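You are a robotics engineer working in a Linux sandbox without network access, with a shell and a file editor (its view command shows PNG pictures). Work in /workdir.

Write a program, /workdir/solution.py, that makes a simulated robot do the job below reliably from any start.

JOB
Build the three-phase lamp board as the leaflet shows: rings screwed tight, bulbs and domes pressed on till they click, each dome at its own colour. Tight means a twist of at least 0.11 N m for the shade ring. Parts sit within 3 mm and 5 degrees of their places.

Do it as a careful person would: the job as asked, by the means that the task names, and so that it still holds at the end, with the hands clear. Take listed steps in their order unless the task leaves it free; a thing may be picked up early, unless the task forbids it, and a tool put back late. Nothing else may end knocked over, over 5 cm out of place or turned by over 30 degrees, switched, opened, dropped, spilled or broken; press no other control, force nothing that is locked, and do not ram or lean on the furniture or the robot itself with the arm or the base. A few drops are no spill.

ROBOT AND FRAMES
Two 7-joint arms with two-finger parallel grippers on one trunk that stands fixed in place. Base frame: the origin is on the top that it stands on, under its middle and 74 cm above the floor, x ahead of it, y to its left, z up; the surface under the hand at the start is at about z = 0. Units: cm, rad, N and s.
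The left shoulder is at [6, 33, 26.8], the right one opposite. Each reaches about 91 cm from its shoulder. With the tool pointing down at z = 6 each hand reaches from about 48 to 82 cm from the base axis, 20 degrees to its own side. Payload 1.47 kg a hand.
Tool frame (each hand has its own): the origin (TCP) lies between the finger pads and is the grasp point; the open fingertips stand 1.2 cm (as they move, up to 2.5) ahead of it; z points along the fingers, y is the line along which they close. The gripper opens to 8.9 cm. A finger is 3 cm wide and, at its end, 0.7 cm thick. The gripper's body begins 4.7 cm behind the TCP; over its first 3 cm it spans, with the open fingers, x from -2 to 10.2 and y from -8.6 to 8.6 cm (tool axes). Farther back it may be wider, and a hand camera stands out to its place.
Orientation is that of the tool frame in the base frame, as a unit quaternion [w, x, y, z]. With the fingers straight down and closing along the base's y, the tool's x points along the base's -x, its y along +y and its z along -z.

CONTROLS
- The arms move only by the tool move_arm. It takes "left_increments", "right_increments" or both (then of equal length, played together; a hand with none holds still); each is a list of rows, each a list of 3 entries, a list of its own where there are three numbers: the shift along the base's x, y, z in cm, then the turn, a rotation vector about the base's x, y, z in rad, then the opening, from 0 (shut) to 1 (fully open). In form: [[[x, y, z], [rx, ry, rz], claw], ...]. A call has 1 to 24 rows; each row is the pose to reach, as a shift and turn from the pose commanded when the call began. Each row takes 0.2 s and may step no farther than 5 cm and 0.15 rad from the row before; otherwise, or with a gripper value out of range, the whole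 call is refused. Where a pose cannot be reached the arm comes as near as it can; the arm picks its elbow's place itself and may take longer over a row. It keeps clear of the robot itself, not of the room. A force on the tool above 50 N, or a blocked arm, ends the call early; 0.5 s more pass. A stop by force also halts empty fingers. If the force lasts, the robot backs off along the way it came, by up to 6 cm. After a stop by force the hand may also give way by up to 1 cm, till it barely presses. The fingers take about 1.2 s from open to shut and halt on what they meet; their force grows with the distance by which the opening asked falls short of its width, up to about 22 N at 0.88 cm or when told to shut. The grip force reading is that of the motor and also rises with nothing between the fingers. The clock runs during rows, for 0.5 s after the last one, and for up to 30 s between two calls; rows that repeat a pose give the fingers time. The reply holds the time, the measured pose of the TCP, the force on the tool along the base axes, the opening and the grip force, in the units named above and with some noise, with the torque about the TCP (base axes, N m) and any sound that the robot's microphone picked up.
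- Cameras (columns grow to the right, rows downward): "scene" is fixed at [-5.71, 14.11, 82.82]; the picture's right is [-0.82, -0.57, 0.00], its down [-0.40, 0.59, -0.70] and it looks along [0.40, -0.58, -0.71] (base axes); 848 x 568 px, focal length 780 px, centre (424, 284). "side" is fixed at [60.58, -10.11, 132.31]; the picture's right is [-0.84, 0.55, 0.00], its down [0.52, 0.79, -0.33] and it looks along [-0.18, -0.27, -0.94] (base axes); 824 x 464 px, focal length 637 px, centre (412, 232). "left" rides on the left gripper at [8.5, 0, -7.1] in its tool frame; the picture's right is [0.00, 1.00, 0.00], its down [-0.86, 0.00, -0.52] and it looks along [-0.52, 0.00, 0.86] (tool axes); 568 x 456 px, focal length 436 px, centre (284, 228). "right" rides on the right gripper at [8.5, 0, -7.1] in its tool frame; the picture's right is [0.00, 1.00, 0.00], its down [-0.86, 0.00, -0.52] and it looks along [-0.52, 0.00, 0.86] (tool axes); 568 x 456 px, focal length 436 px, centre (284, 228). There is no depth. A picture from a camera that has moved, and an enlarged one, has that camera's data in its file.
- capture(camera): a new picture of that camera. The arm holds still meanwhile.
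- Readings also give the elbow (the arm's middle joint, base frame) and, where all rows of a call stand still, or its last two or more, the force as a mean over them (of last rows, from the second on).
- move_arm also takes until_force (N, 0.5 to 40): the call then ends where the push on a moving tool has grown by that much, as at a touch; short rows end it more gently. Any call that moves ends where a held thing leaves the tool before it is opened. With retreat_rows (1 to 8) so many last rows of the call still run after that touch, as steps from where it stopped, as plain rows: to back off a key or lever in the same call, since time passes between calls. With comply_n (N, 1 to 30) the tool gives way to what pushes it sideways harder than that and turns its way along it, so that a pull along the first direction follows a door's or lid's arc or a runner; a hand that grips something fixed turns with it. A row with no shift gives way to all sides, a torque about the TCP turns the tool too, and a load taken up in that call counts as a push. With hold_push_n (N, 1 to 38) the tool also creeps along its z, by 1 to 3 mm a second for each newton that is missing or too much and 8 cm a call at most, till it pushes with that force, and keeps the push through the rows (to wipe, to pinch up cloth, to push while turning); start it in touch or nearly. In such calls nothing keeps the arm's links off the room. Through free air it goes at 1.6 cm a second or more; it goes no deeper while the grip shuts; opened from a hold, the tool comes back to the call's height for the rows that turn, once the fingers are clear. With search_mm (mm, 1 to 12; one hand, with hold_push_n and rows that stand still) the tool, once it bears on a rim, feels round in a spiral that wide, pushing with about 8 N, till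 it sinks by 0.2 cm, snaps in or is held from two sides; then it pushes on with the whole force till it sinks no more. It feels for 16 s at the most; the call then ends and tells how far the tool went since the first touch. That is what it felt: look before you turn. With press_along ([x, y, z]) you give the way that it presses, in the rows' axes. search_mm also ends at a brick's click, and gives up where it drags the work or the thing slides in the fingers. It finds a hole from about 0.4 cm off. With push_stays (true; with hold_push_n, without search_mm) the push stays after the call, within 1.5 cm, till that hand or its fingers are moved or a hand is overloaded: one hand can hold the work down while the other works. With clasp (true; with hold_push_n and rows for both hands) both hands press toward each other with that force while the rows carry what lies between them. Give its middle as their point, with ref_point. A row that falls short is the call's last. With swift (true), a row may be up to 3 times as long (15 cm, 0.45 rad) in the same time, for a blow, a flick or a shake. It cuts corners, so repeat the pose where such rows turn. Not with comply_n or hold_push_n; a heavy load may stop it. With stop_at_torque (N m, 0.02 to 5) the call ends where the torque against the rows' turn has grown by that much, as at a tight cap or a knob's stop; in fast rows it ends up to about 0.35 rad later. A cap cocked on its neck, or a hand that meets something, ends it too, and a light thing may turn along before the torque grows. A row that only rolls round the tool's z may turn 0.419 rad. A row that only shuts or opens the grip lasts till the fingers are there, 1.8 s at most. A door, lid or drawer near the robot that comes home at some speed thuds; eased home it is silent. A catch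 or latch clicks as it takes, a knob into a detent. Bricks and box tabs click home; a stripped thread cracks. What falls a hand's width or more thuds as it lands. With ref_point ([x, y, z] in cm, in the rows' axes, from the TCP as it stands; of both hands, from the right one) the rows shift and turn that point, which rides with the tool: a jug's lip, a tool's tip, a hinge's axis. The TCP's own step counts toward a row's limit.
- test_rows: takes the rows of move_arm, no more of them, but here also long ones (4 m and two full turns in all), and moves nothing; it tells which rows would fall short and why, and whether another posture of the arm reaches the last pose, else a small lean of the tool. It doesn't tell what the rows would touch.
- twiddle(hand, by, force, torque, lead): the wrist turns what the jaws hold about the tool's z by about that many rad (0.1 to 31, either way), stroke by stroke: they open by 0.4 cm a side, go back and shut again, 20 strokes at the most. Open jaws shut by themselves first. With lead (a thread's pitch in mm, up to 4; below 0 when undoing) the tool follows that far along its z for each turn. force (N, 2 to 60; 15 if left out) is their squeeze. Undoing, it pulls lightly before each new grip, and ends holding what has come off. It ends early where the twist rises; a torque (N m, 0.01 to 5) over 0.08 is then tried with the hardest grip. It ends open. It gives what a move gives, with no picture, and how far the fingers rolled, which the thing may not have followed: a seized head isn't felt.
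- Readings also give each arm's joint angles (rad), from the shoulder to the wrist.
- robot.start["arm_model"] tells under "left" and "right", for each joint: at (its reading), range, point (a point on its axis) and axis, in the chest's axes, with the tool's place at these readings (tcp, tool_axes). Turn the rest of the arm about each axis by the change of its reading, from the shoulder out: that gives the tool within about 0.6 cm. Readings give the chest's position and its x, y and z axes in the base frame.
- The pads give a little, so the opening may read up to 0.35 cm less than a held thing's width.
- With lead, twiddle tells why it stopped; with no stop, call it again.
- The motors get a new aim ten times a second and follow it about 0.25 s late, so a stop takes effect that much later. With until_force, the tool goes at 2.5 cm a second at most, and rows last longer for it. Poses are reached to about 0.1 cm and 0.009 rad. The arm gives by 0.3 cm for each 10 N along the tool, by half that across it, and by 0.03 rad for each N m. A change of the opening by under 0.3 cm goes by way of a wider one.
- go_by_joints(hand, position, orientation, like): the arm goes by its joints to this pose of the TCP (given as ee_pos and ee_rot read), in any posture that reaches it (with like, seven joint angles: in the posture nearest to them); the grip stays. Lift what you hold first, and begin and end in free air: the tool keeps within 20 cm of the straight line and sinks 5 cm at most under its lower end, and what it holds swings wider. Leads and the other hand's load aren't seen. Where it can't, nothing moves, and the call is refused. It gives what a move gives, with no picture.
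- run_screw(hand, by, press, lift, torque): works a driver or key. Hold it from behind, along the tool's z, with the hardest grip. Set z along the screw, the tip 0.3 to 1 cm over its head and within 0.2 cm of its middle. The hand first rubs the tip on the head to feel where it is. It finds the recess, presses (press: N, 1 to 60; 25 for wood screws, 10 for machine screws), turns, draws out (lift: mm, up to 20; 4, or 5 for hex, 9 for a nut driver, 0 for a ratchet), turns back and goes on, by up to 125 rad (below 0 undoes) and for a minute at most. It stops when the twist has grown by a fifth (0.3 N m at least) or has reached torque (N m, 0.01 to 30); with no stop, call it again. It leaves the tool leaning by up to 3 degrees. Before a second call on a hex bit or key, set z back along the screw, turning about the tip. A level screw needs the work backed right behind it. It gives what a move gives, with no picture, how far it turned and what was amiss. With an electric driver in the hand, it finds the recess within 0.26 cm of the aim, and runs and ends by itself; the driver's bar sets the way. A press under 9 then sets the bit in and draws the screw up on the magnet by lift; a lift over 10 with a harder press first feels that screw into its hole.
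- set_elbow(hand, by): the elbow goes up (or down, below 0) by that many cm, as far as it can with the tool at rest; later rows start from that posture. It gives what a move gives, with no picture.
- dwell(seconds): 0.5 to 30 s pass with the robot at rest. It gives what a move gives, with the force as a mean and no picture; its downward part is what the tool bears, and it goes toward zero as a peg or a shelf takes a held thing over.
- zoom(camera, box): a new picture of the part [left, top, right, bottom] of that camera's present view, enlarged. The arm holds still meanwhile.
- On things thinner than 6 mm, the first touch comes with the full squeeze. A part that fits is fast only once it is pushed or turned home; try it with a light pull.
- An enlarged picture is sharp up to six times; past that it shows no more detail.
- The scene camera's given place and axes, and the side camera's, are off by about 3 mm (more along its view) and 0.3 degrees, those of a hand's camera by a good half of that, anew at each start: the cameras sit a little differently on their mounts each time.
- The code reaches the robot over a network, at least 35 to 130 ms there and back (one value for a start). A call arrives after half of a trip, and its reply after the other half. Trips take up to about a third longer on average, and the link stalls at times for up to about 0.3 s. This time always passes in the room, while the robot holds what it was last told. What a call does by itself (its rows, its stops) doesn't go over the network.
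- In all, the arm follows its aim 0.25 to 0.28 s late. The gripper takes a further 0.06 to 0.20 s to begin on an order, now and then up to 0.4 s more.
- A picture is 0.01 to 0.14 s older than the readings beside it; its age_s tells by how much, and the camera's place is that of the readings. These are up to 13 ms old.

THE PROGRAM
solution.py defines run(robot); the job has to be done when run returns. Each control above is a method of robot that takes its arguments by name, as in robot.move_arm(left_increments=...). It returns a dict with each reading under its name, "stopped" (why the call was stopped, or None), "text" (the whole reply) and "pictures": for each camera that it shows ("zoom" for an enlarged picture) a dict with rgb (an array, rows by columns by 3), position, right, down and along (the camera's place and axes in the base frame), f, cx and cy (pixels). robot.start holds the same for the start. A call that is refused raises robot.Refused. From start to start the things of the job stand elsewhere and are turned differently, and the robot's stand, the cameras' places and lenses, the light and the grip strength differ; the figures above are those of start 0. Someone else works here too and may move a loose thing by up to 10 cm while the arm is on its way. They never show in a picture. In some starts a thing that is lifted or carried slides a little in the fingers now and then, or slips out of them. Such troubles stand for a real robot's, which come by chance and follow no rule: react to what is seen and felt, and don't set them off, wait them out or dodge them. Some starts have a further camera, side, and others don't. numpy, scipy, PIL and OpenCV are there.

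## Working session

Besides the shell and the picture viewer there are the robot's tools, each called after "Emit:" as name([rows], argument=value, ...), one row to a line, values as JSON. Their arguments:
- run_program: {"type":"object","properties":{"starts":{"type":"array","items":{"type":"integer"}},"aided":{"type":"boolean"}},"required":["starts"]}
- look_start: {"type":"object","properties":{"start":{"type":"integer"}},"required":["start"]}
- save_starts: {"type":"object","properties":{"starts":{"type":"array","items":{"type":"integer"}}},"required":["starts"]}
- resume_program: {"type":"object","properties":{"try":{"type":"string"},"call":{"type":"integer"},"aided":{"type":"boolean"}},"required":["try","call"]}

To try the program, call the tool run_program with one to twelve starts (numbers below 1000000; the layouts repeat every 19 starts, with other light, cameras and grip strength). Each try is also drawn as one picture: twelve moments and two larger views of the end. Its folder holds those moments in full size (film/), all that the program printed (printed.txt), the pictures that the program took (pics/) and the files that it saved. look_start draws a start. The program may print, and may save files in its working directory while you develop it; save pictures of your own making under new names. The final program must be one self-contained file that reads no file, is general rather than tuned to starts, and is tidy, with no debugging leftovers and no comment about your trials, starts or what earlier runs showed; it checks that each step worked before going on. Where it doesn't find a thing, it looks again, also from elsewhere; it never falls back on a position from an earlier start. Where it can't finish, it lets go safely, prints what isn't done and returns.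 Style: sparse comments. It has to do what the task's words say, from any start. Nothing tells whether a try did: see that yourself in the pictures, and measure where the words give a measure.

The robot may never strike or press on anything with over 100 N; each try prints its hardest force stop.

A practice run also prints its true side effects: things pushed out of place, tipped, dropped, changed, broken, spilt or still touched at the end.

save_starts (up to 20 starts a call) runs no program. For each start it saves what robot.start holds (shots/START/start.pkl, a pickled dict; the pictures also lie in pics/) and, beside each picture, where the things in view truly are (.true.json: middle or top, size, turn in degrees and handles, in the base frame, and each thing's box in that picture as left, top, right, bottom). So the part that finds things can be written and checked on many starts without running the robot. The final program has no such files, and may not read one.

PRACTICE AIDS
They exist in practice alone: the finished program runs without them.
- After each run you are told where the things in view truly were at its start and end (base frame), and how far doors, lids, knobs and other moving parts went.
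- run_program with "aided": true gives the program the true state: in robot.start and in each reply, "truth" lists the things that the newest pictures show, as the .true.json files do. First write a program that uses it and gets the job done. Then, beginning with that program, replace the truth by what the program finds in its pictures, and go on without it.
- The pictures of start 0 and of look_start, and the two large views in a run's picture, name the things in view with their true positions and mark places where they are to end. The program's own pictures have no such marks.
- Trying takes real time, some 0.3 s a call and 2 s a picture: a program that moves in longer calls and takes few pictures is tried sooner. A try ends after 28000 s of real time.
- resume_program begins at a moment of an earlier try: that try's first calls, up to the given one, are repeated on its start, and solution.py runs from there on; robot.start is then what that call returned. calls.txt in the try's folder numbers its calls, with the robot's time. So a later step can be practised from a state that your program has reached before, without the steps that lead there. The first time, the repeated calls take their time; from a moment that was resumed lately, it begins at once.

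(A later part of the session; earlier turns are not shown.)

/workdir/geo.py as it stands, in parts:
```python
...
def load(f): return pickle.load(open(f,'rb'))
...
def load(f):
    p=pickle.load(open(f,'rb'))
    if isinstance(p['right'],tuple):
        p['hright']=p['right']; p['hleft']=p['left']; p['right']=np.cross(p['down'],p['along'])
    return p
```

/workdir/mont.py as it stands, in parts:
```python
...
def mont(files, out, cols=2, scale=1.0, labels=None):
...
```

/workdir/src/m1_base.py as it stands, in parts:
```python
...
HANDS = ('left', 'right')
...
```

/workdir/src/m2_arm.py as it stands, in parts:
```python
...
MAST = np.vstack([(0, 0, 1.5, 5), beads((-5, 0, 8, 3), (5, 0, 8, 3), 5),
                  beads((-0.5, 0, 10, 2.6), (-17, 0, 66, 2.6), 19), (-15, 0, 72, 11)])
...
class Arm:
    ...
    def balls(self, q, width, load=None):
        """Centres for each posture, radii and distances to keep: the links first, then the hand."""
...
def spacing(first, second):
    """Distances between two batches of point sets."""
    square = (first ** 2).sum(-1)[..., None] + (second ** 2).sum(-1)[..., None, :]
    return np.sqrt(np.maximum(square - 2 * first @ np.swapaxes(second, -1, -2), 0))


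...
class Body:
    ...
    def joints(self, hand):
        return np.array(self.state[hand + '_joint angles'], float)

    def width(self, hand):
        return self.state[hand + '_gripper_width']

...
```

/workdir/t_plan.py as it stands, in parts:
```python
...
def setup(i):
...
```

```bash
cd /workdir && cat src/m5_job.py; cat src/dev_truth.py src/dev_eyes.py; cat t_plan.py
```

```text
# ---------------------------------------------------------------- the job

# Width between the pads, opening to come down with, height of the fingertips on the part.
GRIP = {'plate': (5.6, 7.2, -0.45), 'ring': (3.95, 5.3, 0.25), 'bulb': (2.1, 3.5, 2.3),
        'dome': (3.35, 4.8, 2.0), 'bow': (1.4, 3.4, 10.6)}
# Height of a part's underside: just over what it may first touch, and once it has been put on.
ENTRY = {'plate': 7.4, 'ring': 7.4, 'bulb': 7.4, 'dome': 10.8, 'bow': 4.9}
SEAT = {'plate': 4.0, 'ring': 4.8, 'bulb': 5.7, 'dome': 5.7, 'bow': 1.0}
CARRY = 13.2
TIGHT = 0.25
STILL = [0.0, 0.0, 0.0]
DOWN = [0.0, 0.0, -1.0]


def grasp(kind, pitch, offset, floor):
    """The tool's pose in the frame of a part whose underside is `floor` above the table."""
    width, _, height = GRIP[kind]
    if kind in ('plate', 'bow'):
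        height = max(height - 0.5 * pitch, 0.1 - floor)
    rot = facing(0, pitch)
    corner = np.array([offset - min(1.5, 0.25 / np.tan(pitch + 1e-6)), 0, height])
    return corner + 1.5 * rot[:, 0] - fingertip(width) * rot[:, 2], rot


def grasp_styles(kind):
    """Cost, lean and shift along the part, the plainest first."""
    offsets = (0, 6, -6) if kind == 'plate' else (0,)
    pitches = (0, 0.25) if kind == 'bow' else (0, 0.25, 0.5, 0.75)
    return sorted((2 * pitch + 0.1 * abs(offset), pitch, offset) for pitch in pitches for offset in offsets)


def spun(place, hold):
    """The tool's poses for a part at `place` that is held as `hold`, over the part's symmetries."""
    spins = [rz(angle) for angle in headings(2 if place.kind in ('plate', 'bow') else 24)]
    return [(place.at(spin @ hold[0]), place.rot @ spin @ hold[1]) for spin in spins]


def load_balls(kind, hold):
    """Balls round a held part, in the tool frame."""
    if kind == 'plate':
        balls = [(x, y, 0.2, 1.5) for x in np.linspace(-10, 10, 9) for y in (-1.5, 1.5)]
    elif kind == 'bow':
        balls = [(x, 0, z, 0.8) for x in (-BOW_SPAN, BOW_SPAN) for z in np.linspace(0.8, BOW_BAR, 6)]
    else:
        radius = SOLIDS[kind][0][3]
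        balls = [(0, 0, z, radius) for z in (0.7 * radius, max(0.7 * radius, HEIGHT[kind] - radius))]
    balls = np.array(balls)
    return np.c_[(balls[:, :3] - hold[0]) @ hold[1], balls[:, 3], [0.5] * len(balls)]


class Job:
    def __init__(self, robot):
        self.room = Room()
        self.body = Body(robot, self.room)
        self.eyes = Eyes(self.body, self.room)
        self.fitted = {}
        self.hand = 'right'

    @property
    def board(self):
        return self.room.all('board')[0]

    def seat(self, kind, place):
        return Thing(kind, self.board.at([place, 0, SEAT[kind]]), self.board.rot)

    def watch_board(self, hand):
        """Measure the board again; True if it stood where it was thought to."""
        before = self.board.at([[-10, 0, 0], [10, 0, 0]])
        if not self.eyes.refine(self.board, hand):
            raise Trouble('the board is not in view')
        for (kind, place), thing in self.fitted.items():
            thing.pos, thing.rot = self.board.at([place, 0, thing.pos[2]]), self.board.rot
        return norm(self.board.at([[-10, 0, 0], [10, 0, 0]]) - before).max() < 1.5

    def loose(self, kind, colour):
        return [thing for thing in self.room.all(kind)
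                if thing not in self.fitted.values() and thing.colour == colour]

    # -- picking up

    def seat_plans(self, hand, seat, hold, other=None):
        poses = spun(seat, hold)
        stops = [(pos + max(0.0, BOARD_TOP + 0.9 - pos[2] + fingertip(3) + 1.5 * abs(rot[2, 0])) * UP, rot)
                 for pos, rot in poses] if seat.kind == 'plate' else poses
        if seat.kind == 'bow':
            stops = [(pos + 1.5 * UP, rot) for pos, rot in poses]
        rise = CARRY - seat.pos[2] - (stops[0][0][2] - poses[0][0][2])
        plans = self.body.plans(hand, stops, GRIP[seat.kind][0] + 0.8, rise, load_balls(seat.kind, hold), other=other)
        return plans, stops

    def choose_grasp(self, thing, seat):
        """The hand and grasp that suit both the part's place and its seat."""
        best = None
        for cost, pitch, offset in grasp_styles(thing.kind):
            if best and best[0] > 3.4 - cost:
                break
            hold = grasp(thing.kind, pitch, offset, thing.pos[2])
            poses = spun(thing, hold)
            costs = [self.eyes.crowding(thing, pos, rot, GRIP[thing.kind][1]) for pos, rot in poses]
            for hand in HANDS:
                other = self.body.rest[OTHER[hand]]
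                picks = self.body.plans(hand, poses, GRIP[thing.kind][1], CARRY - thing.pos[2],
                                        skip=[thing], costs=costs, other=other)
                puts = picks and self.seat_plans(hand, seat, hold, other)[0]
                if puts:
                    score = min(picks[0].score, puts[0].score) - cost
                    if best is None or score > best[0]:
                        best = score, picks, poses, hold
        if best is None:
            raise Trouble(f'the {thing.kind} cannot be reached')
        print('  grasp', thing.kind, thing.pos, best[1][0].hand, round(best[0], 1), best[3][0], np.round(best[1][0].q, 2))  #D
        return best[1:]

    def pick(self, thing, seat):
        """Take a part up to carrying height; gives the hand and the tool's pose in the part's frame."""
        body = self.body
        width, opening, _ = GRIP[thing.kind]
        for _ in range(4):
            plans, poses, hold = self.choose_grasp(thing, seat)
            hand = self.hand = plans[0].hand
            self.eyes.calibrate(hand)
            body.set_width(hand, opening)
            choice = body.take(plans, poses).choice
            if not self.eyes.refine(thing, hand):
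                self.room.things.remove(thing)
                raise Trouble(f'the {thing.kind} is not where it was')
            pos, rot = min(spun(thing, hold), key=lambda pose: norm(rotvec(pose[1] @ poses[choice][1].T)))
            if norm(pos - poses[choice][0]) < 1.0 and norm(rotvec(rot @ poses[choice][1].T)) < 0.15:
                break
        else:
            raise Trouble(f'the {thing.kind} keeps moving')
        above = HEIGHT[thing.kind] - GRIP[thing.kind][2] + 0.8
        body.move(hand, pos + above * UP, rot)
        body.settle(hand, pos + above * UP, rot, 0.12)
        if body.move(hand, pos, rot, step=0.4, until_force=5) and body.pos(hand)[2] > pos[2] + 0.25:
            raise Trouble(f'the fingers met something beside the {thing.kind}')
        body.set_width(hand, 0)
        if abs(body.width(hand) - width) > 0.3:
            raise Trouble(f'the fingers did not close on the {thing.kind}')
        tool_pos, tool_rot = body.pos(hand), body.rot(hand)
        thing.pos = thing.pos + tool_rot[:, 1] * ((tool_pos - thing.pos) @ tool_rot[:, 1])
        thing.rot = turn(np.cross(thing.rot[:, 2], tool_rot[:, 1]) * -(thing.rot[:, 2] @ tool_rot[:, 1])) @ rz(
            heading_of(tool_rot))
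        hold = (tool_pos - thing.pos) @ thing.rot, thing.rot.T @ tool_rot
        self.room.things.remove(thing)
        body.load[hand] = load_balls(thing.kind, hold)
        body.move(hand, tool_pos + 1.5 * UP, tool_rot, step=0.5)
        body.move(hand, tool_pos + (CARRY - thing.pos[2]) * UP, tool_rot)
        return hand, self.eyes.held(thing, hand, hold)

    # -- putting on

    def bring(self, thing, place, hand, hold):
        """Carry the part over its seat; gives the tool's pose with the part on the seat."""
        for _ in range(4):
            plans, stops = self.seat_plans(hand, self.seat(thing.kind, place), hold)
            self.body.take(plans, stops)
            if self.watch_board(hand):
                break
        else:
            raise Trouble('the board keeps moving')
        hold = self.eyes.held(thing, hand, hold)
        now = self.body.rot(hand)
        return min(spun(self.seat(thing.kind, place), hold), key=lambda pose: norm(rotvec(pose[1] @ now.T))), hold

    def insert(self, thing, hand, pos, rot):
        """Lower the part onto its seat, feeling for the way where it catches."""
        body, kind = self.body, thing.kind
        entry = pos + (ENTRY[kind] - SEAT[kind]) * UP
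        body.move(hand, entry, rot, step=1.0)
        body.settle(hand, entry, rot)
        note(self, thing, hand, 'entry')  #D
        if kind == 'dome':
            entry = pos + (HOLDER_TOP + 0.4 - SEAT[kind]) * UP
            if not body.move(hand, entry, rot, step=0.3, until_force=3):
                body.settle(hand, entry, rot)
        slack = {'plate': 1.1, 'bow': 2.0}.get(kind, 0.45)
        depth = 1.0 if kind == 'bow' else -0.4
        for _ in range(3):
            body.move(hand, np.r_[body.pos(hand)[:2], pos[2] + depth], rot, step=0.2, until_force=3)
            note(self, thing, hand, f'touch {body.pos(hand) - pos}')  #D
            if body.pos(hand)[2] - pos[2] < slack:
                break
            body.play(hand, [[STILL, STILL, 0]] * 2, hold_push_n=8, search_mm=4, press_along=DOWN)
            note(self, thing, hand, f'search {body.pos(hand) - pos}')  #D
            if body.pos(hand)[2] - pos[2] < slack:
                break
        else:
            raise Trouble(f'the {kind} does not go on')
        if kind in ('bulb', 'dome'):
            for push in (11, 16):
                body.play(hand, [[STILL, STILL, 0]] * 5, hold_push_n=push, press_along=DOWN)
                note(self, thing, hand, f'push {body.pos(hand) - pos}')  #D
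                if 'snap' in body.heard:
                    break
            body.move(hand, body.pos(hand) + 0.4 * UP)

    def let_go(self, hand, kind):
        body = self.body
        body.load[hand] = None
        body.set_width(hand, GRIP[kind][0] + 1.0)
        body.move(hand, body.pos(hand) + 2 * UP, step=0.7)
        body.move(hand, body.pos(hand) + (CARRY - SEAT[kind] - 2) * UP)

    def fit(self, kind, place):
        colour = self.eyes.labels[place] if kind == 'dome' else ''
        if not self.loose(kind, colour):
            self.eyes.survey()
        seat = self.seat(kind, place)
        things = sorted(self.loose(kind, colour), key=lambda thing: norm(thing.pos - seat.pos))
        if not things:
            raise Trouble(f'no {colour} {kind} is in sight')
        thing = things[0]
        hand, hold = self.pick(thing, seat)
        (pos, rot), hold = self.bring(thing, place, hand, hold)
        self.body.heard = ''
        self.insert(thing, hand, pos, rot)
        self.let_go(hand, kind)
        thing.pos, thing.rot = self.seat(kind, place).pos, self.board.rot
        self.fitted[kind, place] = thing
        self.room.things.append(thing)
        self.watch_board(hand)
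        note(self, thing, hand, 'done ' + self.body.heard)  #D

    # -- screwing

    def plan_strokes(self, ring):
        """Hand, posture over the ring and length of a clockwise stroke from there."""
        body, best = self.body, None
        poses = [(ring.pos * [1, 1, 0] + 7.25 * UP, facing(heading)) for heading in headings(8)]
        for hand in (self.hand, OTHER[self.hand]):
            arm, other = body.arms[hand], body.rest[OTHER[hand]]
            for plan in body.plans(hand, poses, 5.0, 8.0, skip=[ring], other=other)[:8]:
                pos, rot = poses[plan.choice]
                low = np.repeat(arm.solve(pos[None], rot[None], plan.q[None])[0], 58, 0)
                low[:, 6] = arm.sign * np.linspace(-2.85, 2.85, 58)
                gap = body.clearance(hand, low, 5.0, skip=[ring], other=other)
                high = np.c_[np.tile(plan.q[:6], (58, 1)), low[:, 6]]
                gap = np.minimum(gap, body.clearance(hand, high, 5.0, other=other))
                for steps in (19, 14, 9):
                    worst = np.lib.stride_tricks.sliding_window_view(np.minimum(gap, 2.0), steps + 2).min(1)
                    first = np.argmax(worst - 0.02 * np.abs(high[:len(worst), 6] - body.joints(hand)[6]))
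                    score = worst[first] + 0.1 * steps + 0.5 * plan.score + 0.4 * (hand == self.hand)
                    if worst[first] > 1 and (best is None or score > best[0]):
                        best = score, hand, high[first], 0.1 * steps
        if best is None:
            raise Trouble('there is no room to turn the ring')
        return best[1:]

    def tighten(self, place):
        body, ring = self.body, self.fitted['ring', place]
        for _ in range(3):
            hand, q, stroke = self.plan_strokes(ring)
            self.hand = hand
            self.eyes.calibrate(hand)
            body.set_width(hand, 5.0)
            body.take([Plan(hand, 0, q, 0)])
            if self.watch_board(hand):
                break
        else:
            raise Trouble('the board keeps moving')
        pos, rot = self.board.at([place, 0, 7.25]), facing(heading_of(body.rot(hand)))
        body.move(hand, pos + 2.6 * UP, rot)
        body.settle(hand, pos + 2.6 * UP, rot, 0.1)
        if body.move(hand, pos, rot, step=0.4, until_force=4):
            raise Trouble('the fingers do not get down beside the ring')
        count = int(np.ceil(stroke / 0.08))
        turned, seated = 0.0, False
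        while turned < 20:
            body.settle(hand, pos, rot, 0.1)
            body.set_width(hand, 0)
            if not 3.7 < body.width(hand) < 4.2:
                raise Trouble('the fingers did not close on the ring')
            if seated and self.snug(hand, stroke):
                note(self, ring, hand, f'tight {turned:.1f}')  #D
                ring.pos[2] = 4.4
                self.let_go(hand, 'ring')
                return
            if not seated:
                rows = [[STILL, [0, 0, -stroke * k / count], 0] for k in range(1, count + 1)]
                seated = body.play(hand, rows, hold_push_n=6, stop_at_torque=0.12)
            else:
                seated = False
            turned += wrap(heading_of(rot) - heading_of(body.rot(hand)))
            note(self, ring, hand, f'stroke {turned:.1f} {seated}')  #D
            body.set_width(hand, 5.0)
            body.move(hand, pos, rot)
        raise Trouble('the ring does not get tight')

    def snug(self, hand, room):
        """Turn on in small steps, pressing so that the board stays put; True once the twist is there."""
        body, firm = self.body, 0
        for _ in range(int(room / 0.05)):
            body.play(hand, [[STILL, [0, 0, -0.05], 0]] * 2, hold_push_n=9)
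            print('     snug', body.twist(hand), body.pos(hand), body.width(hand))  #D
            firm = firm + 1 if body.twist(hand) > TIGHT - 0.06 else 0
            if body.pos(hand)[2] < 6.9:
                return False
            if firm >= 2 and body.twist(hand) > TIGHT:
                return True
        return False

    # -- the whole

    def recover(self):
        body = self.body
        for hand in HANDS:
            if body.load[hand] is not None or body.pos(hand)[2] < 16:
                body.load[hand] = None
                body.set_width(hand, min(FULL_WIDTH, body.width(hand) + 1.2))
                body.move(hand, body.pos(hand) + 10 * UP)
        self.eyes.survey()

    def build(self):
        self.eyes.survey()
        steps = [(self.fit, 'plate', 0.0)]
        for place in HOLDERS:
            steps += [(self.fit, 'ring', place), (self.tighten, place)]
        steps += [(self.fit, kind, place) for kind in ('bulb', 'dome') for place in HOLDERS]
        steps += [(self.fit, 'bow', 0.0)]
        for step, *arguments in steps:
            for _ in range(3):
                try:
                    print('STEP', step.__name__, arguments, self.body.state['time'])  #D
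                    step(*arguments)
                    break
                except Trouble as trouble:
                    print('Trying again:', trouble)
                    note(self, None, self.hand, 'trouble')  #D
                    self.recover()
            else:
                print('Not done:', step.__name__, arguments)
                return
        self.body.park(self.hand)
        print('Done.')


def run(robot):
    Job(robot).build()
import pickle, time
np.set_printoptions(precision=2, suppress=True, linewidth=170)
KIND = {'lamp board': 'board', 'front plate': 'plate', 'shade ring': 'ring', 'push-in bulb': 'bulb', 'guard bow': 'bow',
        'guard stand': 'stand', 'red lamp dome': 'dome', 'blue lamp dome': 'dome', 'yellow lamp dome': 'dome'}
DEV = {'n': 0, 'calls': 0, 'dump': True, 'truth': []}


def trace(body, control, arguments, reply):
    DEV['calls'] += 1
    extra = {k: v for k, v in reply.items() if v and not k.startswith(
        ('left_', 'right_', 'chest', 'time', 'text', 'pictures', 'truth', 'stops so far')) and 'joints allow' not in k}
    if 'stopped' in extra and ('as much as was asked' in extra['stopped'] or 'amount asked' in extra['stopped']):
        del extra['stopped']
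    if extra:
        print(f'      [{DEV["calls"]}] {control}', extra)
    if control == 'go_by_joints':
        hand = arguments['hand']
        last = DEV.get(hand)
        if last is not None:
            DEV.setdefault('swings', []).append((reply['time'] - DEV['time'], *(body.joints(hand) - last), np.abs(body.joints(hand) - arguments['like']).max()))
            np.save('swings.npy', np.array(DEV['swings']))
    if 'left_joint angles' in reply:
        for hand in HANDS:
            DEV[hand] = body.joints(hand)
    if 'time' in reply:
        DEV['time'] = reply['time']


def dump(body, picture, camera, tag, truth, **more):
    DEV['n'] += 1
    if truth is not None:
        DEV['truth'] = truth
    if DEV['dump']:
        record = dict(picture, png=cv2.imencode('.png', picture['rgb'])[1], rgb=None, camera=camera, tag=tag, truth=truth,
                      hands={h: (body.pos(h), body.rot(h), body.width(h), body.joints(h)) for h in HANDS}, **more)
        pickle.dump(record, open(f'd{DEV["n"]:03d}_{tag}.pkl', 'wb'))


def as_thing(t):
    return Thing(KIND[t['name']], np.array([*t['centre'][:2], t['centre'][2] - t['size'][2] / 2 if t['tilt'] < 20 else 0]),
                 rz(np.radians(t['yaw'])), t['name'].split()[0] if 'dome' in t['name'] else '')


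def note(job, thing, hand, words):
    body = job.body
    line = ''
    if 'truth' in body.robot.start:
        reply = body.robot.capture(camera=hand)
        DEV['calls'] += 1
        if not words.startswith(('stroke', 'touch', 'push', 'search')):
            dump(body, reply['pictures'][hand], hand, words.split()[0] + '_' + (thing.kind if thing else ''), reply['truth'])
        near = [t for t in reply['truth'] if thing is not None and KIND.get(t['name']) == thing.kind]
        near = sorted(near, key=lambda t: norm(t['centre'] - body.pos(hand)))[:1]
        line = str([(t['centre'], t['yaw'], t['tilt'], t['foot_top_z'][0]) for t in near + [t for t in reply['truth'] if t['name'] == 'lamp board']])
    print(f'    [{DEV["calls"]}] {words} F={body.state[hand + "_wrist_force"]} Mz={body.twist(hand)} w={body.width(hand)} z={body.pos(hand)[2]}', line)


def view_poses(target, distance, pitches, count=12):
    rots = [facing(heading, pitch) for pitch in pitches for heading in headings(count)]
    return [(target - rot @ (CAMERA_AT + distance * CAMERA_ALONG), rot) for rot in rots]


class Eyes:
    def __init__(self, body, room):
        self.body, self.room = body, room
        self.calibrated = set()
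        self.labels = {-6.0: 'red', 0.0: 'yellow', 6.0: 'blue'}
        self.surveyed = False

    def shoot(self, camera, tag, box=None, **more):
        reply = self.body.call('capture', camera=camera) if box is None else self.body.call('zoom', camera=camera, box=box)
        dump(self.body, list(reply['pictures'].values())[0], camera, tag, reply['truth'], **more)
        return reply['truth']

    def view(self, hand, target, distance, tag):
        poses = view_poses(np.array(target, float), distance, (0.54, 0.3))
        costs = [0.5 * abs(rot[1, 0]) + 3 * (0.52 - rot[2, 0]) for _, rot in poses]
        self.body.take(self.body.plans(hand, poses, FULL_WIDTH, costs=costs))
        return self.shoot(hand, tag)

    def survey(self):
        body, room = self.body, self.room
        if not self.surveyed:
            body.choose_rest()
        body.set_width('right', FULL_WIDTH)
        truth = self.view('right', (30, -28, 0), 52, 'survey')
        if not self.surveyed:
            leaf = [t for t in truth + body.robot.start['truth'] if t['name'] == 'lamp board leaflet']
            bow = [t for t in truth + body.robot.start['truth'] if t['name'] == 'guard bow']
            room.right_edge = bow[0]['centre'][1] - 6 if bow else -75
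            room.right_edge = min(room.right_edge, -41)
            if leaf:
                c = leaf[0]['centre']
                room.leaflets = [(c[1] - 21, c[1] + 21, c[0] - 9.65), (c[1] + 36, c[1] + 80, c[0] - 9.65)]
                room.far_wall = c[0] + 10
            else:
                room.leaflets = [(-70, -28, 53), (-13, 30, 53)]; room.far_wall = 73
        e = room.right_edge
        for target in ((20, e + 20), (42, e + 18), (42, e + 48), (18, e + 50)):
            truth = truth + self.view('right', (*target, 0), 42, 'survey')
        if not self.surveyed:
            self.shoot('scene', 'scene')
        found = {}
        for t in truth:
            if t['name'] in KIND:
                found[t['name'], round(t['centre'][0]), round(t['centre'][1])] = as_thing(t)
        keep = [t for t in room.things if t.kind == 'board' or (t.pos[2] > 3 or t.kind == 'bow' and t.pos[2] > 0.7)]
        room.things[:] = keep + [t for t in found.values() if t.pos[2] < 3 and not (t.kind == 'board' and keep)]
        self.surveyed = True
        print('  survey', e, room.leaflets, [(t.kind, t.pos) for t in room.things])

    def calibrate(self, hand):
        if hand in self.calibrated:
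            return
        self.calibrated.add(hand)
        body, board = self.body, self.room.all('board')[0]
        body.set_width(hand, FULL_WIDTH)
        used = []
        for pitch, distance in ((0.0, 21), (0.45, 22), (0.0, 26), (0.2, 20)):
            poses = view_poses(board.at([0, 0, 6]), distance, [pitch])
            costs = [sum(1.5 * np.cos(heading_of(rot) - h) for h in used) + abs(rot[:, 0] @ board.rot[:, 0]) for _, rot in poses]
            plans = body.plans(hand, poses, FULL_WIDTH, costs=costs, other=body.rest[OTHER[hand]])
            if plans:
                used.append(heading_of(poses[body.take(plans).choice][1]))
                self.shoot(hand, 'calib')

    def crowding(self, thing, pos, rot, opening):
        return 0.0

    def refine(self, thing, hand):
        truth = self.shoot(hand, 'refine_' + thing.kind, guess=(thing.kind, thing.pos, thing.rot, thing.colour))
        near = [as_thing(t) for t in truth if KIND.get(t['name']) == thing.kind]
        near = [t for t in near if t.colour == thing.colour and norm(t.pos - thing.pos) < 12 and t.pos[2] < 3]
        if not near:
            return False
        best = min(near, key=lambda t: norm(t.pos - thing.pos))
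        if norm(best.pos - thing.pos) > 0.5:
            print('   MOVED', thing.kind, thing.pos, best.pos, heading_of(thing.rot), heading_of(best.rot))
        thing.pos, thing.rot = best.pos, best.rot
        if thing.kind == 'board':
            thing.pos[2] = 0
        return True

    def held(self, thing, hand, hold):
        body = self.body
        rot = body.rot(hand) @ hold[1].T
        guess = Thing(thing.kind, body.pos(hand) - rot @ hold[0], rot)
        truth = self.shoot(hand, 'held_' + thing.kind, guess=(thing.kind, guess.pos, guess.rot, thing.colour))
        if thing.kind in ('ring', 'bulb', 'dome'):
            self.shoot(hand, 'heldz_' + thing.kind, box=[124, 199, 444, 456], guess=(thing.kind, guess.pos, guess.rot, thing.colour))
        near = [t for t in truth if KIND.get(t['name']) == thing.kind]
        if not near:
            raise Trouble('not in the hand')
        t = min(near, key=lambda t: norm(t['centre'] - guess.pos))
        error = np.array(t['centre']) - guess.at([0, 0, HEIGHT[thing.kind] / 2])
        print('    held', thing.kind, 'error in tool', error @ body.rot(hand), 'tilt', t['tilt'], 'w', body.width(hand))
        if norm(error) > 0.15:
            return hold[0] - error @ rot, hold[1]
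        return hold


import pickle,json,glob,time,sys
exec(open('src/m1_base.py').read()); exec(open('src/m2_arm.py').read())
np.set_printoptions(precision=2,suppress=True,linewidth=150)
KIND={'lamp board':'board','front plate':'plate','shade ring':'ring','push-in bulb':'bulb','guard bow':'bow','guard stand':'stand','red lamp dome':'dome','blue lamp dome':'dome','yellow lamp dome':'dome'}
EDGE={0:-77,1:-42,5:-42,6:-42,13:-42,14:-42,16:-42,4:-57,15:-57,9:-52,11:-47}
class Rb: pass
def setup(i):
    r=Rb(); r.start=pickle.load(open(f'shots/{i}/start.pkl','rb')); room=Room(); T={}
    for f in glob.glob(f'shots/{i}/pics/*.true.json'):
        d=json.load(open(f)); d=d if isinstance(d,list) else d['things']
        for t in d: T[(t['name'],tuple(t['centre']))]=t
    room.right_edge=EDGE.get(i,-47); room.far_wall=73; room.leaflets=[(room.right_edge+6,room.right_edge+49,53.7)]
    for (n,c),t in T.items():
        if n in KIND: room.things.append(Thing(KIND[n],np.array([c[0],c[1],t['foot_top_z'][0]]),rz(np.radians(t['yaw']))))
        if n=='lamp board leaflet': room.leaflets=[(c[1]-21,c[1]+21,c[0]-9.65)]
    return Body(r,room),room
if __name__=='__main__':
  for i in range(19):
    b,room=setup(i); t0=time.time(); b.choose_rest(); out=[]
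    for t in room.things:
        if t.kind=='stand': continue
        jobs=[(t.pos,{'plate':1.95,'ring':2.65,'bulb':4.8,'dome':4.4,'bow':13.1}[t.kind],{'plate':7.6,'ring':5.5,'bulb':3.6,'dome':5,'bow':3.5}[t.kind])] if t.kind!='board' else [(t.at([x,0,0]),7.3,4.9) for x in HOLDERS]
        for p,z,w in jobs:
            hs=heading_of(t.rot)+headings(2) if t.kind in('plate','bow') else headings(24)
            poses=[(p+z*UP,facing(h)) for h in hs]; s=''
            for h in HANDS:
                pl=b.plans(h,poses,w,rise=10.0,skip=[t],other=b.rest[OTHER[h]])
                s+=f'{h[0]}{len(set(x.choice for x in pl))}' +(f'({pl[0].score:.1f})' if pl else '')
            out.append(t.kind+':'+s)
    print(i,round(time.time()-t0,1),' '.join(sorted(out)))
  print(b.rest)
```

```bash
cd /workdir && ls runs runs/018_start3 runs/018_start3/film start0/pics shots/3/pics && cat runs/018_start3/printed.txt | head -40 && cat runs/018_start3/calls.txt | cut -c1-400 && cat mont.py
```

```text
runs:
002_start0
003_start16
004_start3
005_start3
006_start3
007_start3
008_start3
009_start3
010_start3
011_start3
012_start3
013_start3
014_start3
015_start3
016_start3
017_start3
018_start3

runs/018_start3:
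calls.txt
film
film.png
pics
printed.txt
solution.py
swings.npy

runs/018_start3/film:
00_0s.png
01_0s.png
02_6s.png
03_6s.png
04_6s.png
05_6s.png
06_12s.png
07_12s.png
08_12s.png
09_12s.png
10_12s.png
11_12s.png

shots/3/pics:
000_left.json
000_left.png
000_left.true.json
000_right.json
000_right.png
000_right.true.json
000_scene.json
000_scene.png
000_scene.true.json
000_side.json
000_side.png
000_side.true.json

start0/pics:
000_left.json
000_left.png
000_right.json
000_right.png
000_scene.json
000_scene.png
000_side.json
000_side.png
      [5] go_by_joints {'stopped': 'stopped (right hand): the arm was blocked (forearm on something outside); the commanded pose is now the measured one', 'stopped (right hand)': 'the arm was blocked (forearm on something outside); the commanded pose is now the measured one'}
Traceback (most recent call last):
  File "solution.py", line 981, in run
    Job(robot).build()
    ~~~~~~~~~~~~~~~~^^
  File "solution.py", line 957, in build
    self.eyes.survey()
    ~~~~~~~~~~~~~~~~^^
  File "solution.py", line 567, in survey
    truth = self.view('right', (30, -28, 0), 52, 'survey')
  File "solution.py", line 559, in view
    self.body.take(self.body.plans(hand, poses, FULL_WIDTH, costs=costs))
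    ~~~~~~~~~~~~~~^^^^^^^^^^^^^^^^^^^^^^^^^^^^^^^^^^^^^^^^^^^^^^^^^^^^^^^
  File "solution.py", line 484, in take
    if self.travel(plan.hand, plan.q) and (target is None or self.in_reach(plan.hand, *target[plan.choice])):
       ~~~~~~~~~~~^^^^^^^^^^^^^^^^^^^
  File "solution.py", line 456, in travel
    self.swing(hand, q)
    ~~~~~~~~~~^^^^^^^^^
  File "solution.py", line 476, in swing
    raise Trouble(reply['stopped'])
<run_path>.Trouble: stopped (right hand): the arm was blocked (forearm on something outside); the commanded pose is now the measured one
1 0.9 s move_arm
2 3.8 s go_by_joints
3 5.9 s go_by_joints
4 8.5 s go_by_joints
5 11.5 s go_by_joints
import sys, cv2, numpy as np
def mont(files, out, cols=2, scale=1.0, labels=None):
    ims=[cv2.imread(f) if isinstance(f,str) else f for f in files]
    ims=[cv2.resize(i,None,fx=scale,fy=scale,interpolation=cv2.INTER_AREA if scale<1 else cv2.INTER_CUBIC) for i in ims]
    H=max(i.shape[0] for i in ims); W=max(i.shape[1] for i in ims)
    rows=(len(ims)+cols-1)//cols
    M=np.zeros((rows*H,cols*W,3),np.uint8)
    for k,i in enumerate(ims):
        r,c=divmod(k,cols); M[r*H:r*H+i.shape[0],c*W:c*W+i.shape[1]]=i
        l=labels[k] if labels else (files[k][-34:] if isinstance(files[k],str) else str(k))
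        cv2.putText(M,l,(c*W+4,r*H+14),0,0.45,(0,255,0),1)
    cv2.imwrite(out,M)
if __name__=='__main__':
    mont(sys.argv[4:],sys.argv[1],int(sys.argv[2]),float(sys.argv[3]))
```

View /workdir/start0/pics/000_scene.png

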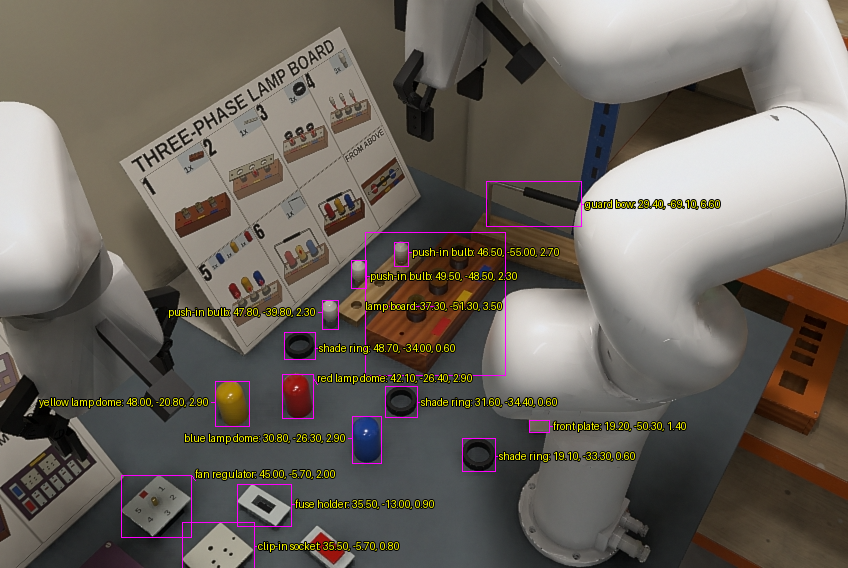

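View /workdir/runs/018_start3/film.png

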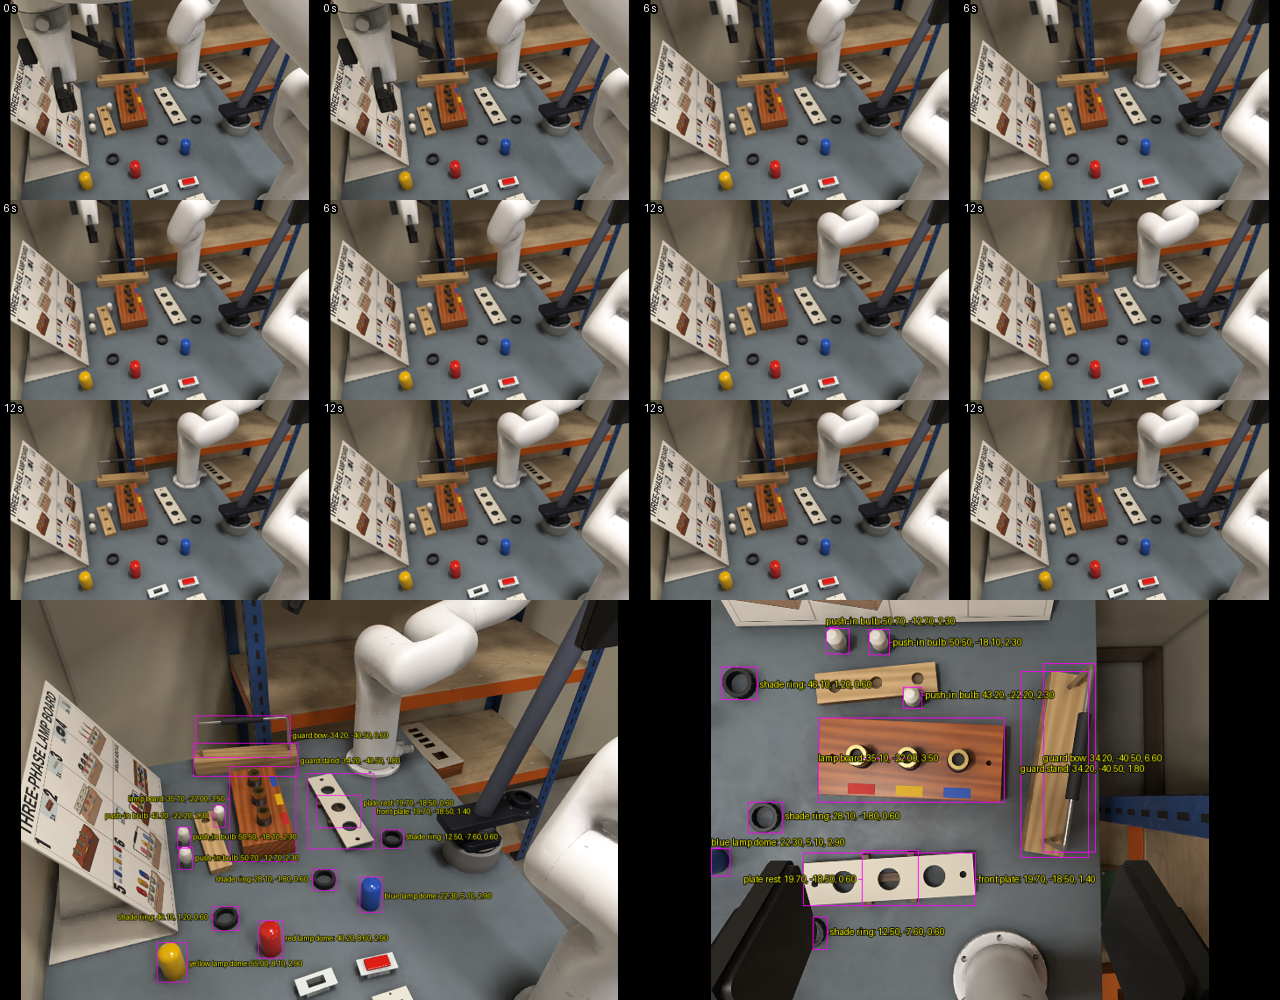

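```bash
cd /workdir && python3 -c "
import numpy as np; np.set_printoptions(precision=2,suppress=True,linewidth=150); print(np.load('runs/018_start3/swings.npy'))
import pickle
for i in range(19):
    s=pickle.load(open(f'shots/{i}/start.pkl','rb')); print(i,s['left_ee_pos'],s['right_ee_pos'],s['right_joint angles'],s['left_joint angles'],list(s['pictures']), s['pictures']['scene']['position'])
print(s['arm_model']['right'])
"; cat sph.py | head -60
```

```text
[[ 2.9  -0.19 -0.35 -0.2  -0.03  0.03  0.38  1.18  0.03]
 [ 2.1  -0.26 -0.36 -0.15 -0.02  0.04  0.37  1.17  0.01]
 [ 2.6   0.18 -0.49 -0.28  0.13  0.09  0.16 -1.59  0.03]
 [ 3.    0.93 -0.37 -0.38  0.17 -0.4  -0.04 -0.99  0.81]]
0 [38.94, -4.0, 28.29] [34.95, -48.53, 36.15] [-1.007, -0.546, 0.368, 2.122, 0.188, 1.536, 2.445] [0.764, 0.059, 0.082, 1.813, -0.005, 1.269, -2.293] ['scene', 'right', 'left', 'side'] [-5.71 14.11 82.82]
1 [44.47, 12.89, 28.48] [38.14, -26.2, 35.71] [0.684, -0.541, -0.342, 2.136, -0.175, 1.522, -2.747] [0.876, -0.159, -0.367, 2.039, -0.059, 1.253, -2.609] ['scene', 'right', 'left', 'side'] [35.87 56.55 67.57]
2 [46.22, -2.11, 26.68] [34.79, -30.53, 35.3] [0.873, -0.77, -0.494, 2.227, -0.337, 1.618, -2.655] [0.532, 0.199, 0.206, 1.688, -0.042, 1.258, -2.395] ['scene', 'right', 'left', 'side'] [-17.2   25.93  83.93]
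3 [52.65, 8.98, 36.04] [44.42, -36.12, 27.54] [-0.99, -0.454, 0.768, 2.208, 0.323, 1.286, 2.773] [0.173, 0.183, 0.347, 1.449, -0.063, 1.52, -2.623] ['scene', 'right', 'left', 'side'] [46.99 53.29 67.6 ]
4 [52.45, -1.76, 26.27] [36.23, -51.83, 36.12] [-1.002, -0.438, 0.339, 2.054, 0.141, 1.504, 2.44] [0.335, 0.387, 0.391, 1.466, -0.148, 1.318, -2.405] ['scene', 'right', 'left', 'side'] [-8.28 25.95 78.94]
5 [45.57, 8.07, 26.29] [41.16, -21.17, 28.54] [0.941, -0.428, -0.518, 2.232, -0.215, 1.293, -2.62] [0.464, -0.028, 0.096, 1.97, 0.003, 1.197, -2.581] ['scene', 'right', 'left', 'side'] [41.05 56.89 70.16]
6 [43.77, 14.99, 26.71] [38.98, -24.93, 30.88] [0.742, -0.524, -0.393, 2.257, -0.197, 1.379, -2.707] [0.695, -0.199, -0.23, 2.135, -0.049, 1.201, -2.656] ['scene', 'right', 'left', 'side'] [-19.05  27.02  84.09]
7 [39.04, 3.05, 32.68] [41.54, -41.35, 33.61] [-1.072, -0.511, 0.644, 2.1, 0.3, 1.47, 2.618] [0.567, -0.115, 0.159, 1.883, 0.019, 1.374, -2.421] ['scene', 'right', 'left', 'side'] [60.68 38.07 72.96]
8 [39.05, 2.97, 29.81] [35.79, -29.34, 33.42] [0.887, -0.737, -0.513, 2.265, -0.335, 1.546, -2.641] [0.567, -0.112, 0.161, 1.962, 0.019, 1.29, -2.419] ['scene', 'right', 'left', 'side'] [-6.92 23.29 84.77]
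9 [38.88, 4.56, 32.08] [35.87, -29.23, 33.02] [0.887, -0.735, -0.515, 2.274, -0.337, 1.536, -2.641] [0.567, -0.154, 0.134, 1.939, 0.021, 1.354, -2.447] ['scene', 'right', 'left', 'side'] [-23.36  35.74 108.15]
10 [38.79, 5.36, 30.6] [34.75, -30.58, 33.59] [0.869, -0.787, -0.508, 2.283, -0.351, 1.578, -2.649] [0.567, -0.173, 0.122, 2.0, 0.021, 1.312, -2.459] ['scene', 'right', 'left', 'side'] [-14.09  27.94  76.94]
11 [45.79, 6.62, 25.37] [36.94, -27.88, 34.81] [0.935, -0.679, -0.524, 2.19, -0.319, 1.562, -2.625] [0.49, 0.01, 0.096, 1.953, -0.002, 1.176, -2.555] ['scene', 'right', 'left', 'side'] [-25.43  33.5   69.9 ]
12 [44.44, 12.9, 26.09] [33.28, -20.63, 35.43] [1.07, -0.684, -0.426, 2.206, -0.265, 1.574, -2.41] [0.77, -0.145, -0.272, 2.098, -0.042, 1.183, -2.625] ['scene', 'right', 'left', 'side'] [-12.73  29.51  81.31]
13 [44.73, 11.91, 25.98] [39.67, -23.79, 30.93] [0.761, -0.487, -0.393, 2.229, -0.183, 1.37, -2.697] [0.468, -0.113, 0.031, 2.073, 0.003, 1.182, -2.644] ['scene', 'right', 'left', 'side'] [19.06 57.36 66.96]
14 [38.21, 8.48, 35.12] [40.37, -22.65, 30.05] [0.89, -0.471, -0.483, 2.225, -0.218, 1.346, -2.641] [0.829, -0.25, -0.154, 1.946, -0.038, 1.443, -2.456] ['scene', 'right', 'left', 'side'] [-19.18  29.98  76.71]
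15 [38.46, -7.35, 31.51] [35.59, -51.01, 32.93] [-1.009, -0.487, 0.358, 2.178, 0.166, 1.426, 2.428] [0.798, 0.134, 0.105, 1.63, -0.014, 1.377, -2.238] ['scene', 'right', 'left', 'side'] [-21.91  27.65  76.48]
16 [44.78, 11.6, 26.34] [38.95, -24.95, 28.83] [0.724, -0.522, -0.391, 2.314, -0.197, 1.321, -2.71] [0.469, -0.11, 0.033, 2.059, 0.003, 1.192, -2.641] ['scene', 'right', 'left', 'side'] [22.15 61.86 63.98]
17 [38.89, 4.57, 30.34] [43.93, -35.76, 27.95] [-0.979, -0.478, 0.756, 2.213, 0.333, 1.306, 2.768] [0.567, -0.152, 0.134, 1.988, 0.021, 1.306, -2.447] ['scene', 'right', 'left', 'side'] [60.38 26.73 81.16]
18 [45.38, 9.07, 27.74] [43.72, -32.78, 26.19] [1.08, -0.574, -0.887, 2.255, -0.452, 1.304, -2.733] [0.499, -0.056, 0.045, 1.962, 0.003, 1.236, -2.597] ['scene', 'right', 'left', 'side'] [38.18 55.07 61.7 ]
{'at': [1.08018, -0.57509, -0.88698, 2.25497, -0.45239, 1.30359, -2.73371], 'range': [[-3.05433, 3.05433], [-2.02458, 2.05949], [-3.05433, 3.05433], [-0.05236, 3.15905], [-3.05433, 3.05433], [-1.65806, 3.10669], [-3.05433, 3.05433]], 'point': [[6.0, -33.0, 0.0], [6.0, -33.0, 0.0], [-1.51, -47.06, 24.59], [3.39, -46.52, 26.39], [36.75, -35.8, 24.07], [36.75, -35.8, 24.07], [43.73, -32.78, 14.37]], 'axis': [[0.0, 0.0, 1.0], [-0.8821, 0.4711, 0.0], [-0.2562, -0.4798, 0.8392], [-0.2508, 0.8714, 0.4216], [0.8854, 0.3825, -0.264], [-0.3966, 0.918, 0.0], [0.0, 0.0, -1.0]], 'slides': [False, False, False, False, False, False, False], 'tcp': [43.73, -32.78, -0.61], 'tool_axes': [[-1.0, 0.0, 0.0], [0.0, 1.0, 0.0], [0.0, 0.0, -1.0]]}
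def line(k,a,b,n):
    return [[k,*(np.array(a)+(np.array(b)-np.array(a))*t)] for t in np.linspace(0,1,n)]
SP=np.array(line(0,(0,0,-24,5),(0,0,-12,4.8),4)
 +line(1,(0,-1,-8,4.8),(0,-1,0,5.3),3)+line(1,(0,4,0,5.0),(0,4,0,5.0),1)
 +line(2,(0,8.5,0,5.3),(0,8.5,11,4.8),4)+line(2,(0,4,13,4.8),(0,0,14,5),2)+line(2,(0,0,18,4.8),(0,0,18,4.8),1)
 +line(3,(1,0,22,4.7),(5.25,1,29.3,4.7),3)+line(3,(5.25,-4,29.3,4.6),(5.25,-4,29.3,4.6),1)
 +line(4,(5.25,-8,29.3,4.6),(-2.5,-8,40,4.4),4)+line(4,(-2.5,-4,41,4.4),(-2.5,0,41,4.5),2)+line(4,(-2.5,0,46,4.4),(-2.5,0,46,4.4),1)
 +line(5,(-2.5,-1,50,4.2),(-2.5,-6.5,57,3.3),3)+line(5,(-2.5,-6,63.5,4.2),(-2.5,-6,63.5,4.2),1)
 +line(6,(-2.5,0,63.5,4.5),(-10.1,0,63.5,4.4),3)+line(6,(-10.1,0,60.5,4.2),(-10.1,0,70,4.2),3))
def spheres(c,q,h):
    Rs=[np.eye(3)];ts=[np.zeros(3)];R=np.eye(3);t=np.zeros(3)
    x,Q,P,A=c.fk(np.zeros(7)); m=np.array([1,1 if h=='right' else -1,1])
    for i in range(7):
        Ri=cv2.Rodrigues(A[i]*q[i])[0]; t=t+R@(P[i]-Ri@P[i]);R=R@Ri;Rs.append(R);ts.append(t)
    return np.array([np.r_[Rs[int(s[0])]@(s[1:4]*m+P[0])+ts[int(s[0])],s[4]] for s in SP])
def overlay(pic,S):
    im=np.ascontiguousarray(pic['rgb'][:,:,::-1]).copy()
    cols=[(0,0,255),(0,160,0),(255,0,0),(0,160,255),(255,0,255),(200,200,0),(0,0,0)]
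    for k,s in enumerate(S):
        z=(s[:3]-pic['position'])@pic['along']
        if z>5: cv2.circle(im,tuple(map(int,project(pic,s[:3]))),int(pic['f']*s[3]/z),cols[int(SP[k%len(SP),0])],1)
    return im
```

```bash
cd /workdir && cat > t3.py <<'EOF'
from t_plan import *
from mont import mont
def proj(pic,P):
    d=P-pic['position']; z=d@pic['along']
    return np.stack([pic['cx']+pic['f']*(d@pic['right'])/z, pic['cy']+pic['f']*(d@pic['down'])/z],-1),z
ims=[]
for i,cam in ((3,'scene'),(18,'scene'),(7,'scene'),(1,'side')):
    b,room=setup(i); pic=b.robot.start['pictures'][cam]; pic={k:(np.array(v) if k!='rgb' else v) for k,v in pic.items()}
    im=np.ascontiguousarray(pic['rgb'][:,:,::-1]).copy()
    S=[MAST]
    for h in HANDS:
        c,r,k,l=b.arms[h].balls(b.joints(h)[None],b.width(h)); S.append(np.c_[c[0],r])
    S=np.vstack(S); uv,z=proj(pic,S[:,:3])
    for p,zz,r in zip(uv,z,S[:,3]):
        if zz>8: cv2.circle(im,tuple(map(int,p)),int(pic['f']*r/zz),(0,0,255),1)
    ims.append(im)
mont(ims,'v/o.png',2,0.9)
b,room=setup(3)
q=np.array([[-0.7,-1.46,0.23,2.47,0.54,1.63,-0.45]])
c,r,k,l=b.arms['right'].balls(q,8.9); d=(spacing(c,MAST[:,:3])-MAST[:,3]).min(2)-r; print(d[0][:34])
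EOF
python3 t3.py
```

```text
[23.55 24.   24.92 25.89 21.77 22.13 27.3  27.35 27.43 25.21 23.16 20.02 16.92 13.84 14.69 14.61 14.91 11.89  8.74  5.79 11.77 16.36 15.43 14.84
 14.64 11.12  5.97 11.61 15.47 18.94 22.57 24.69 19.75 22.74]
```

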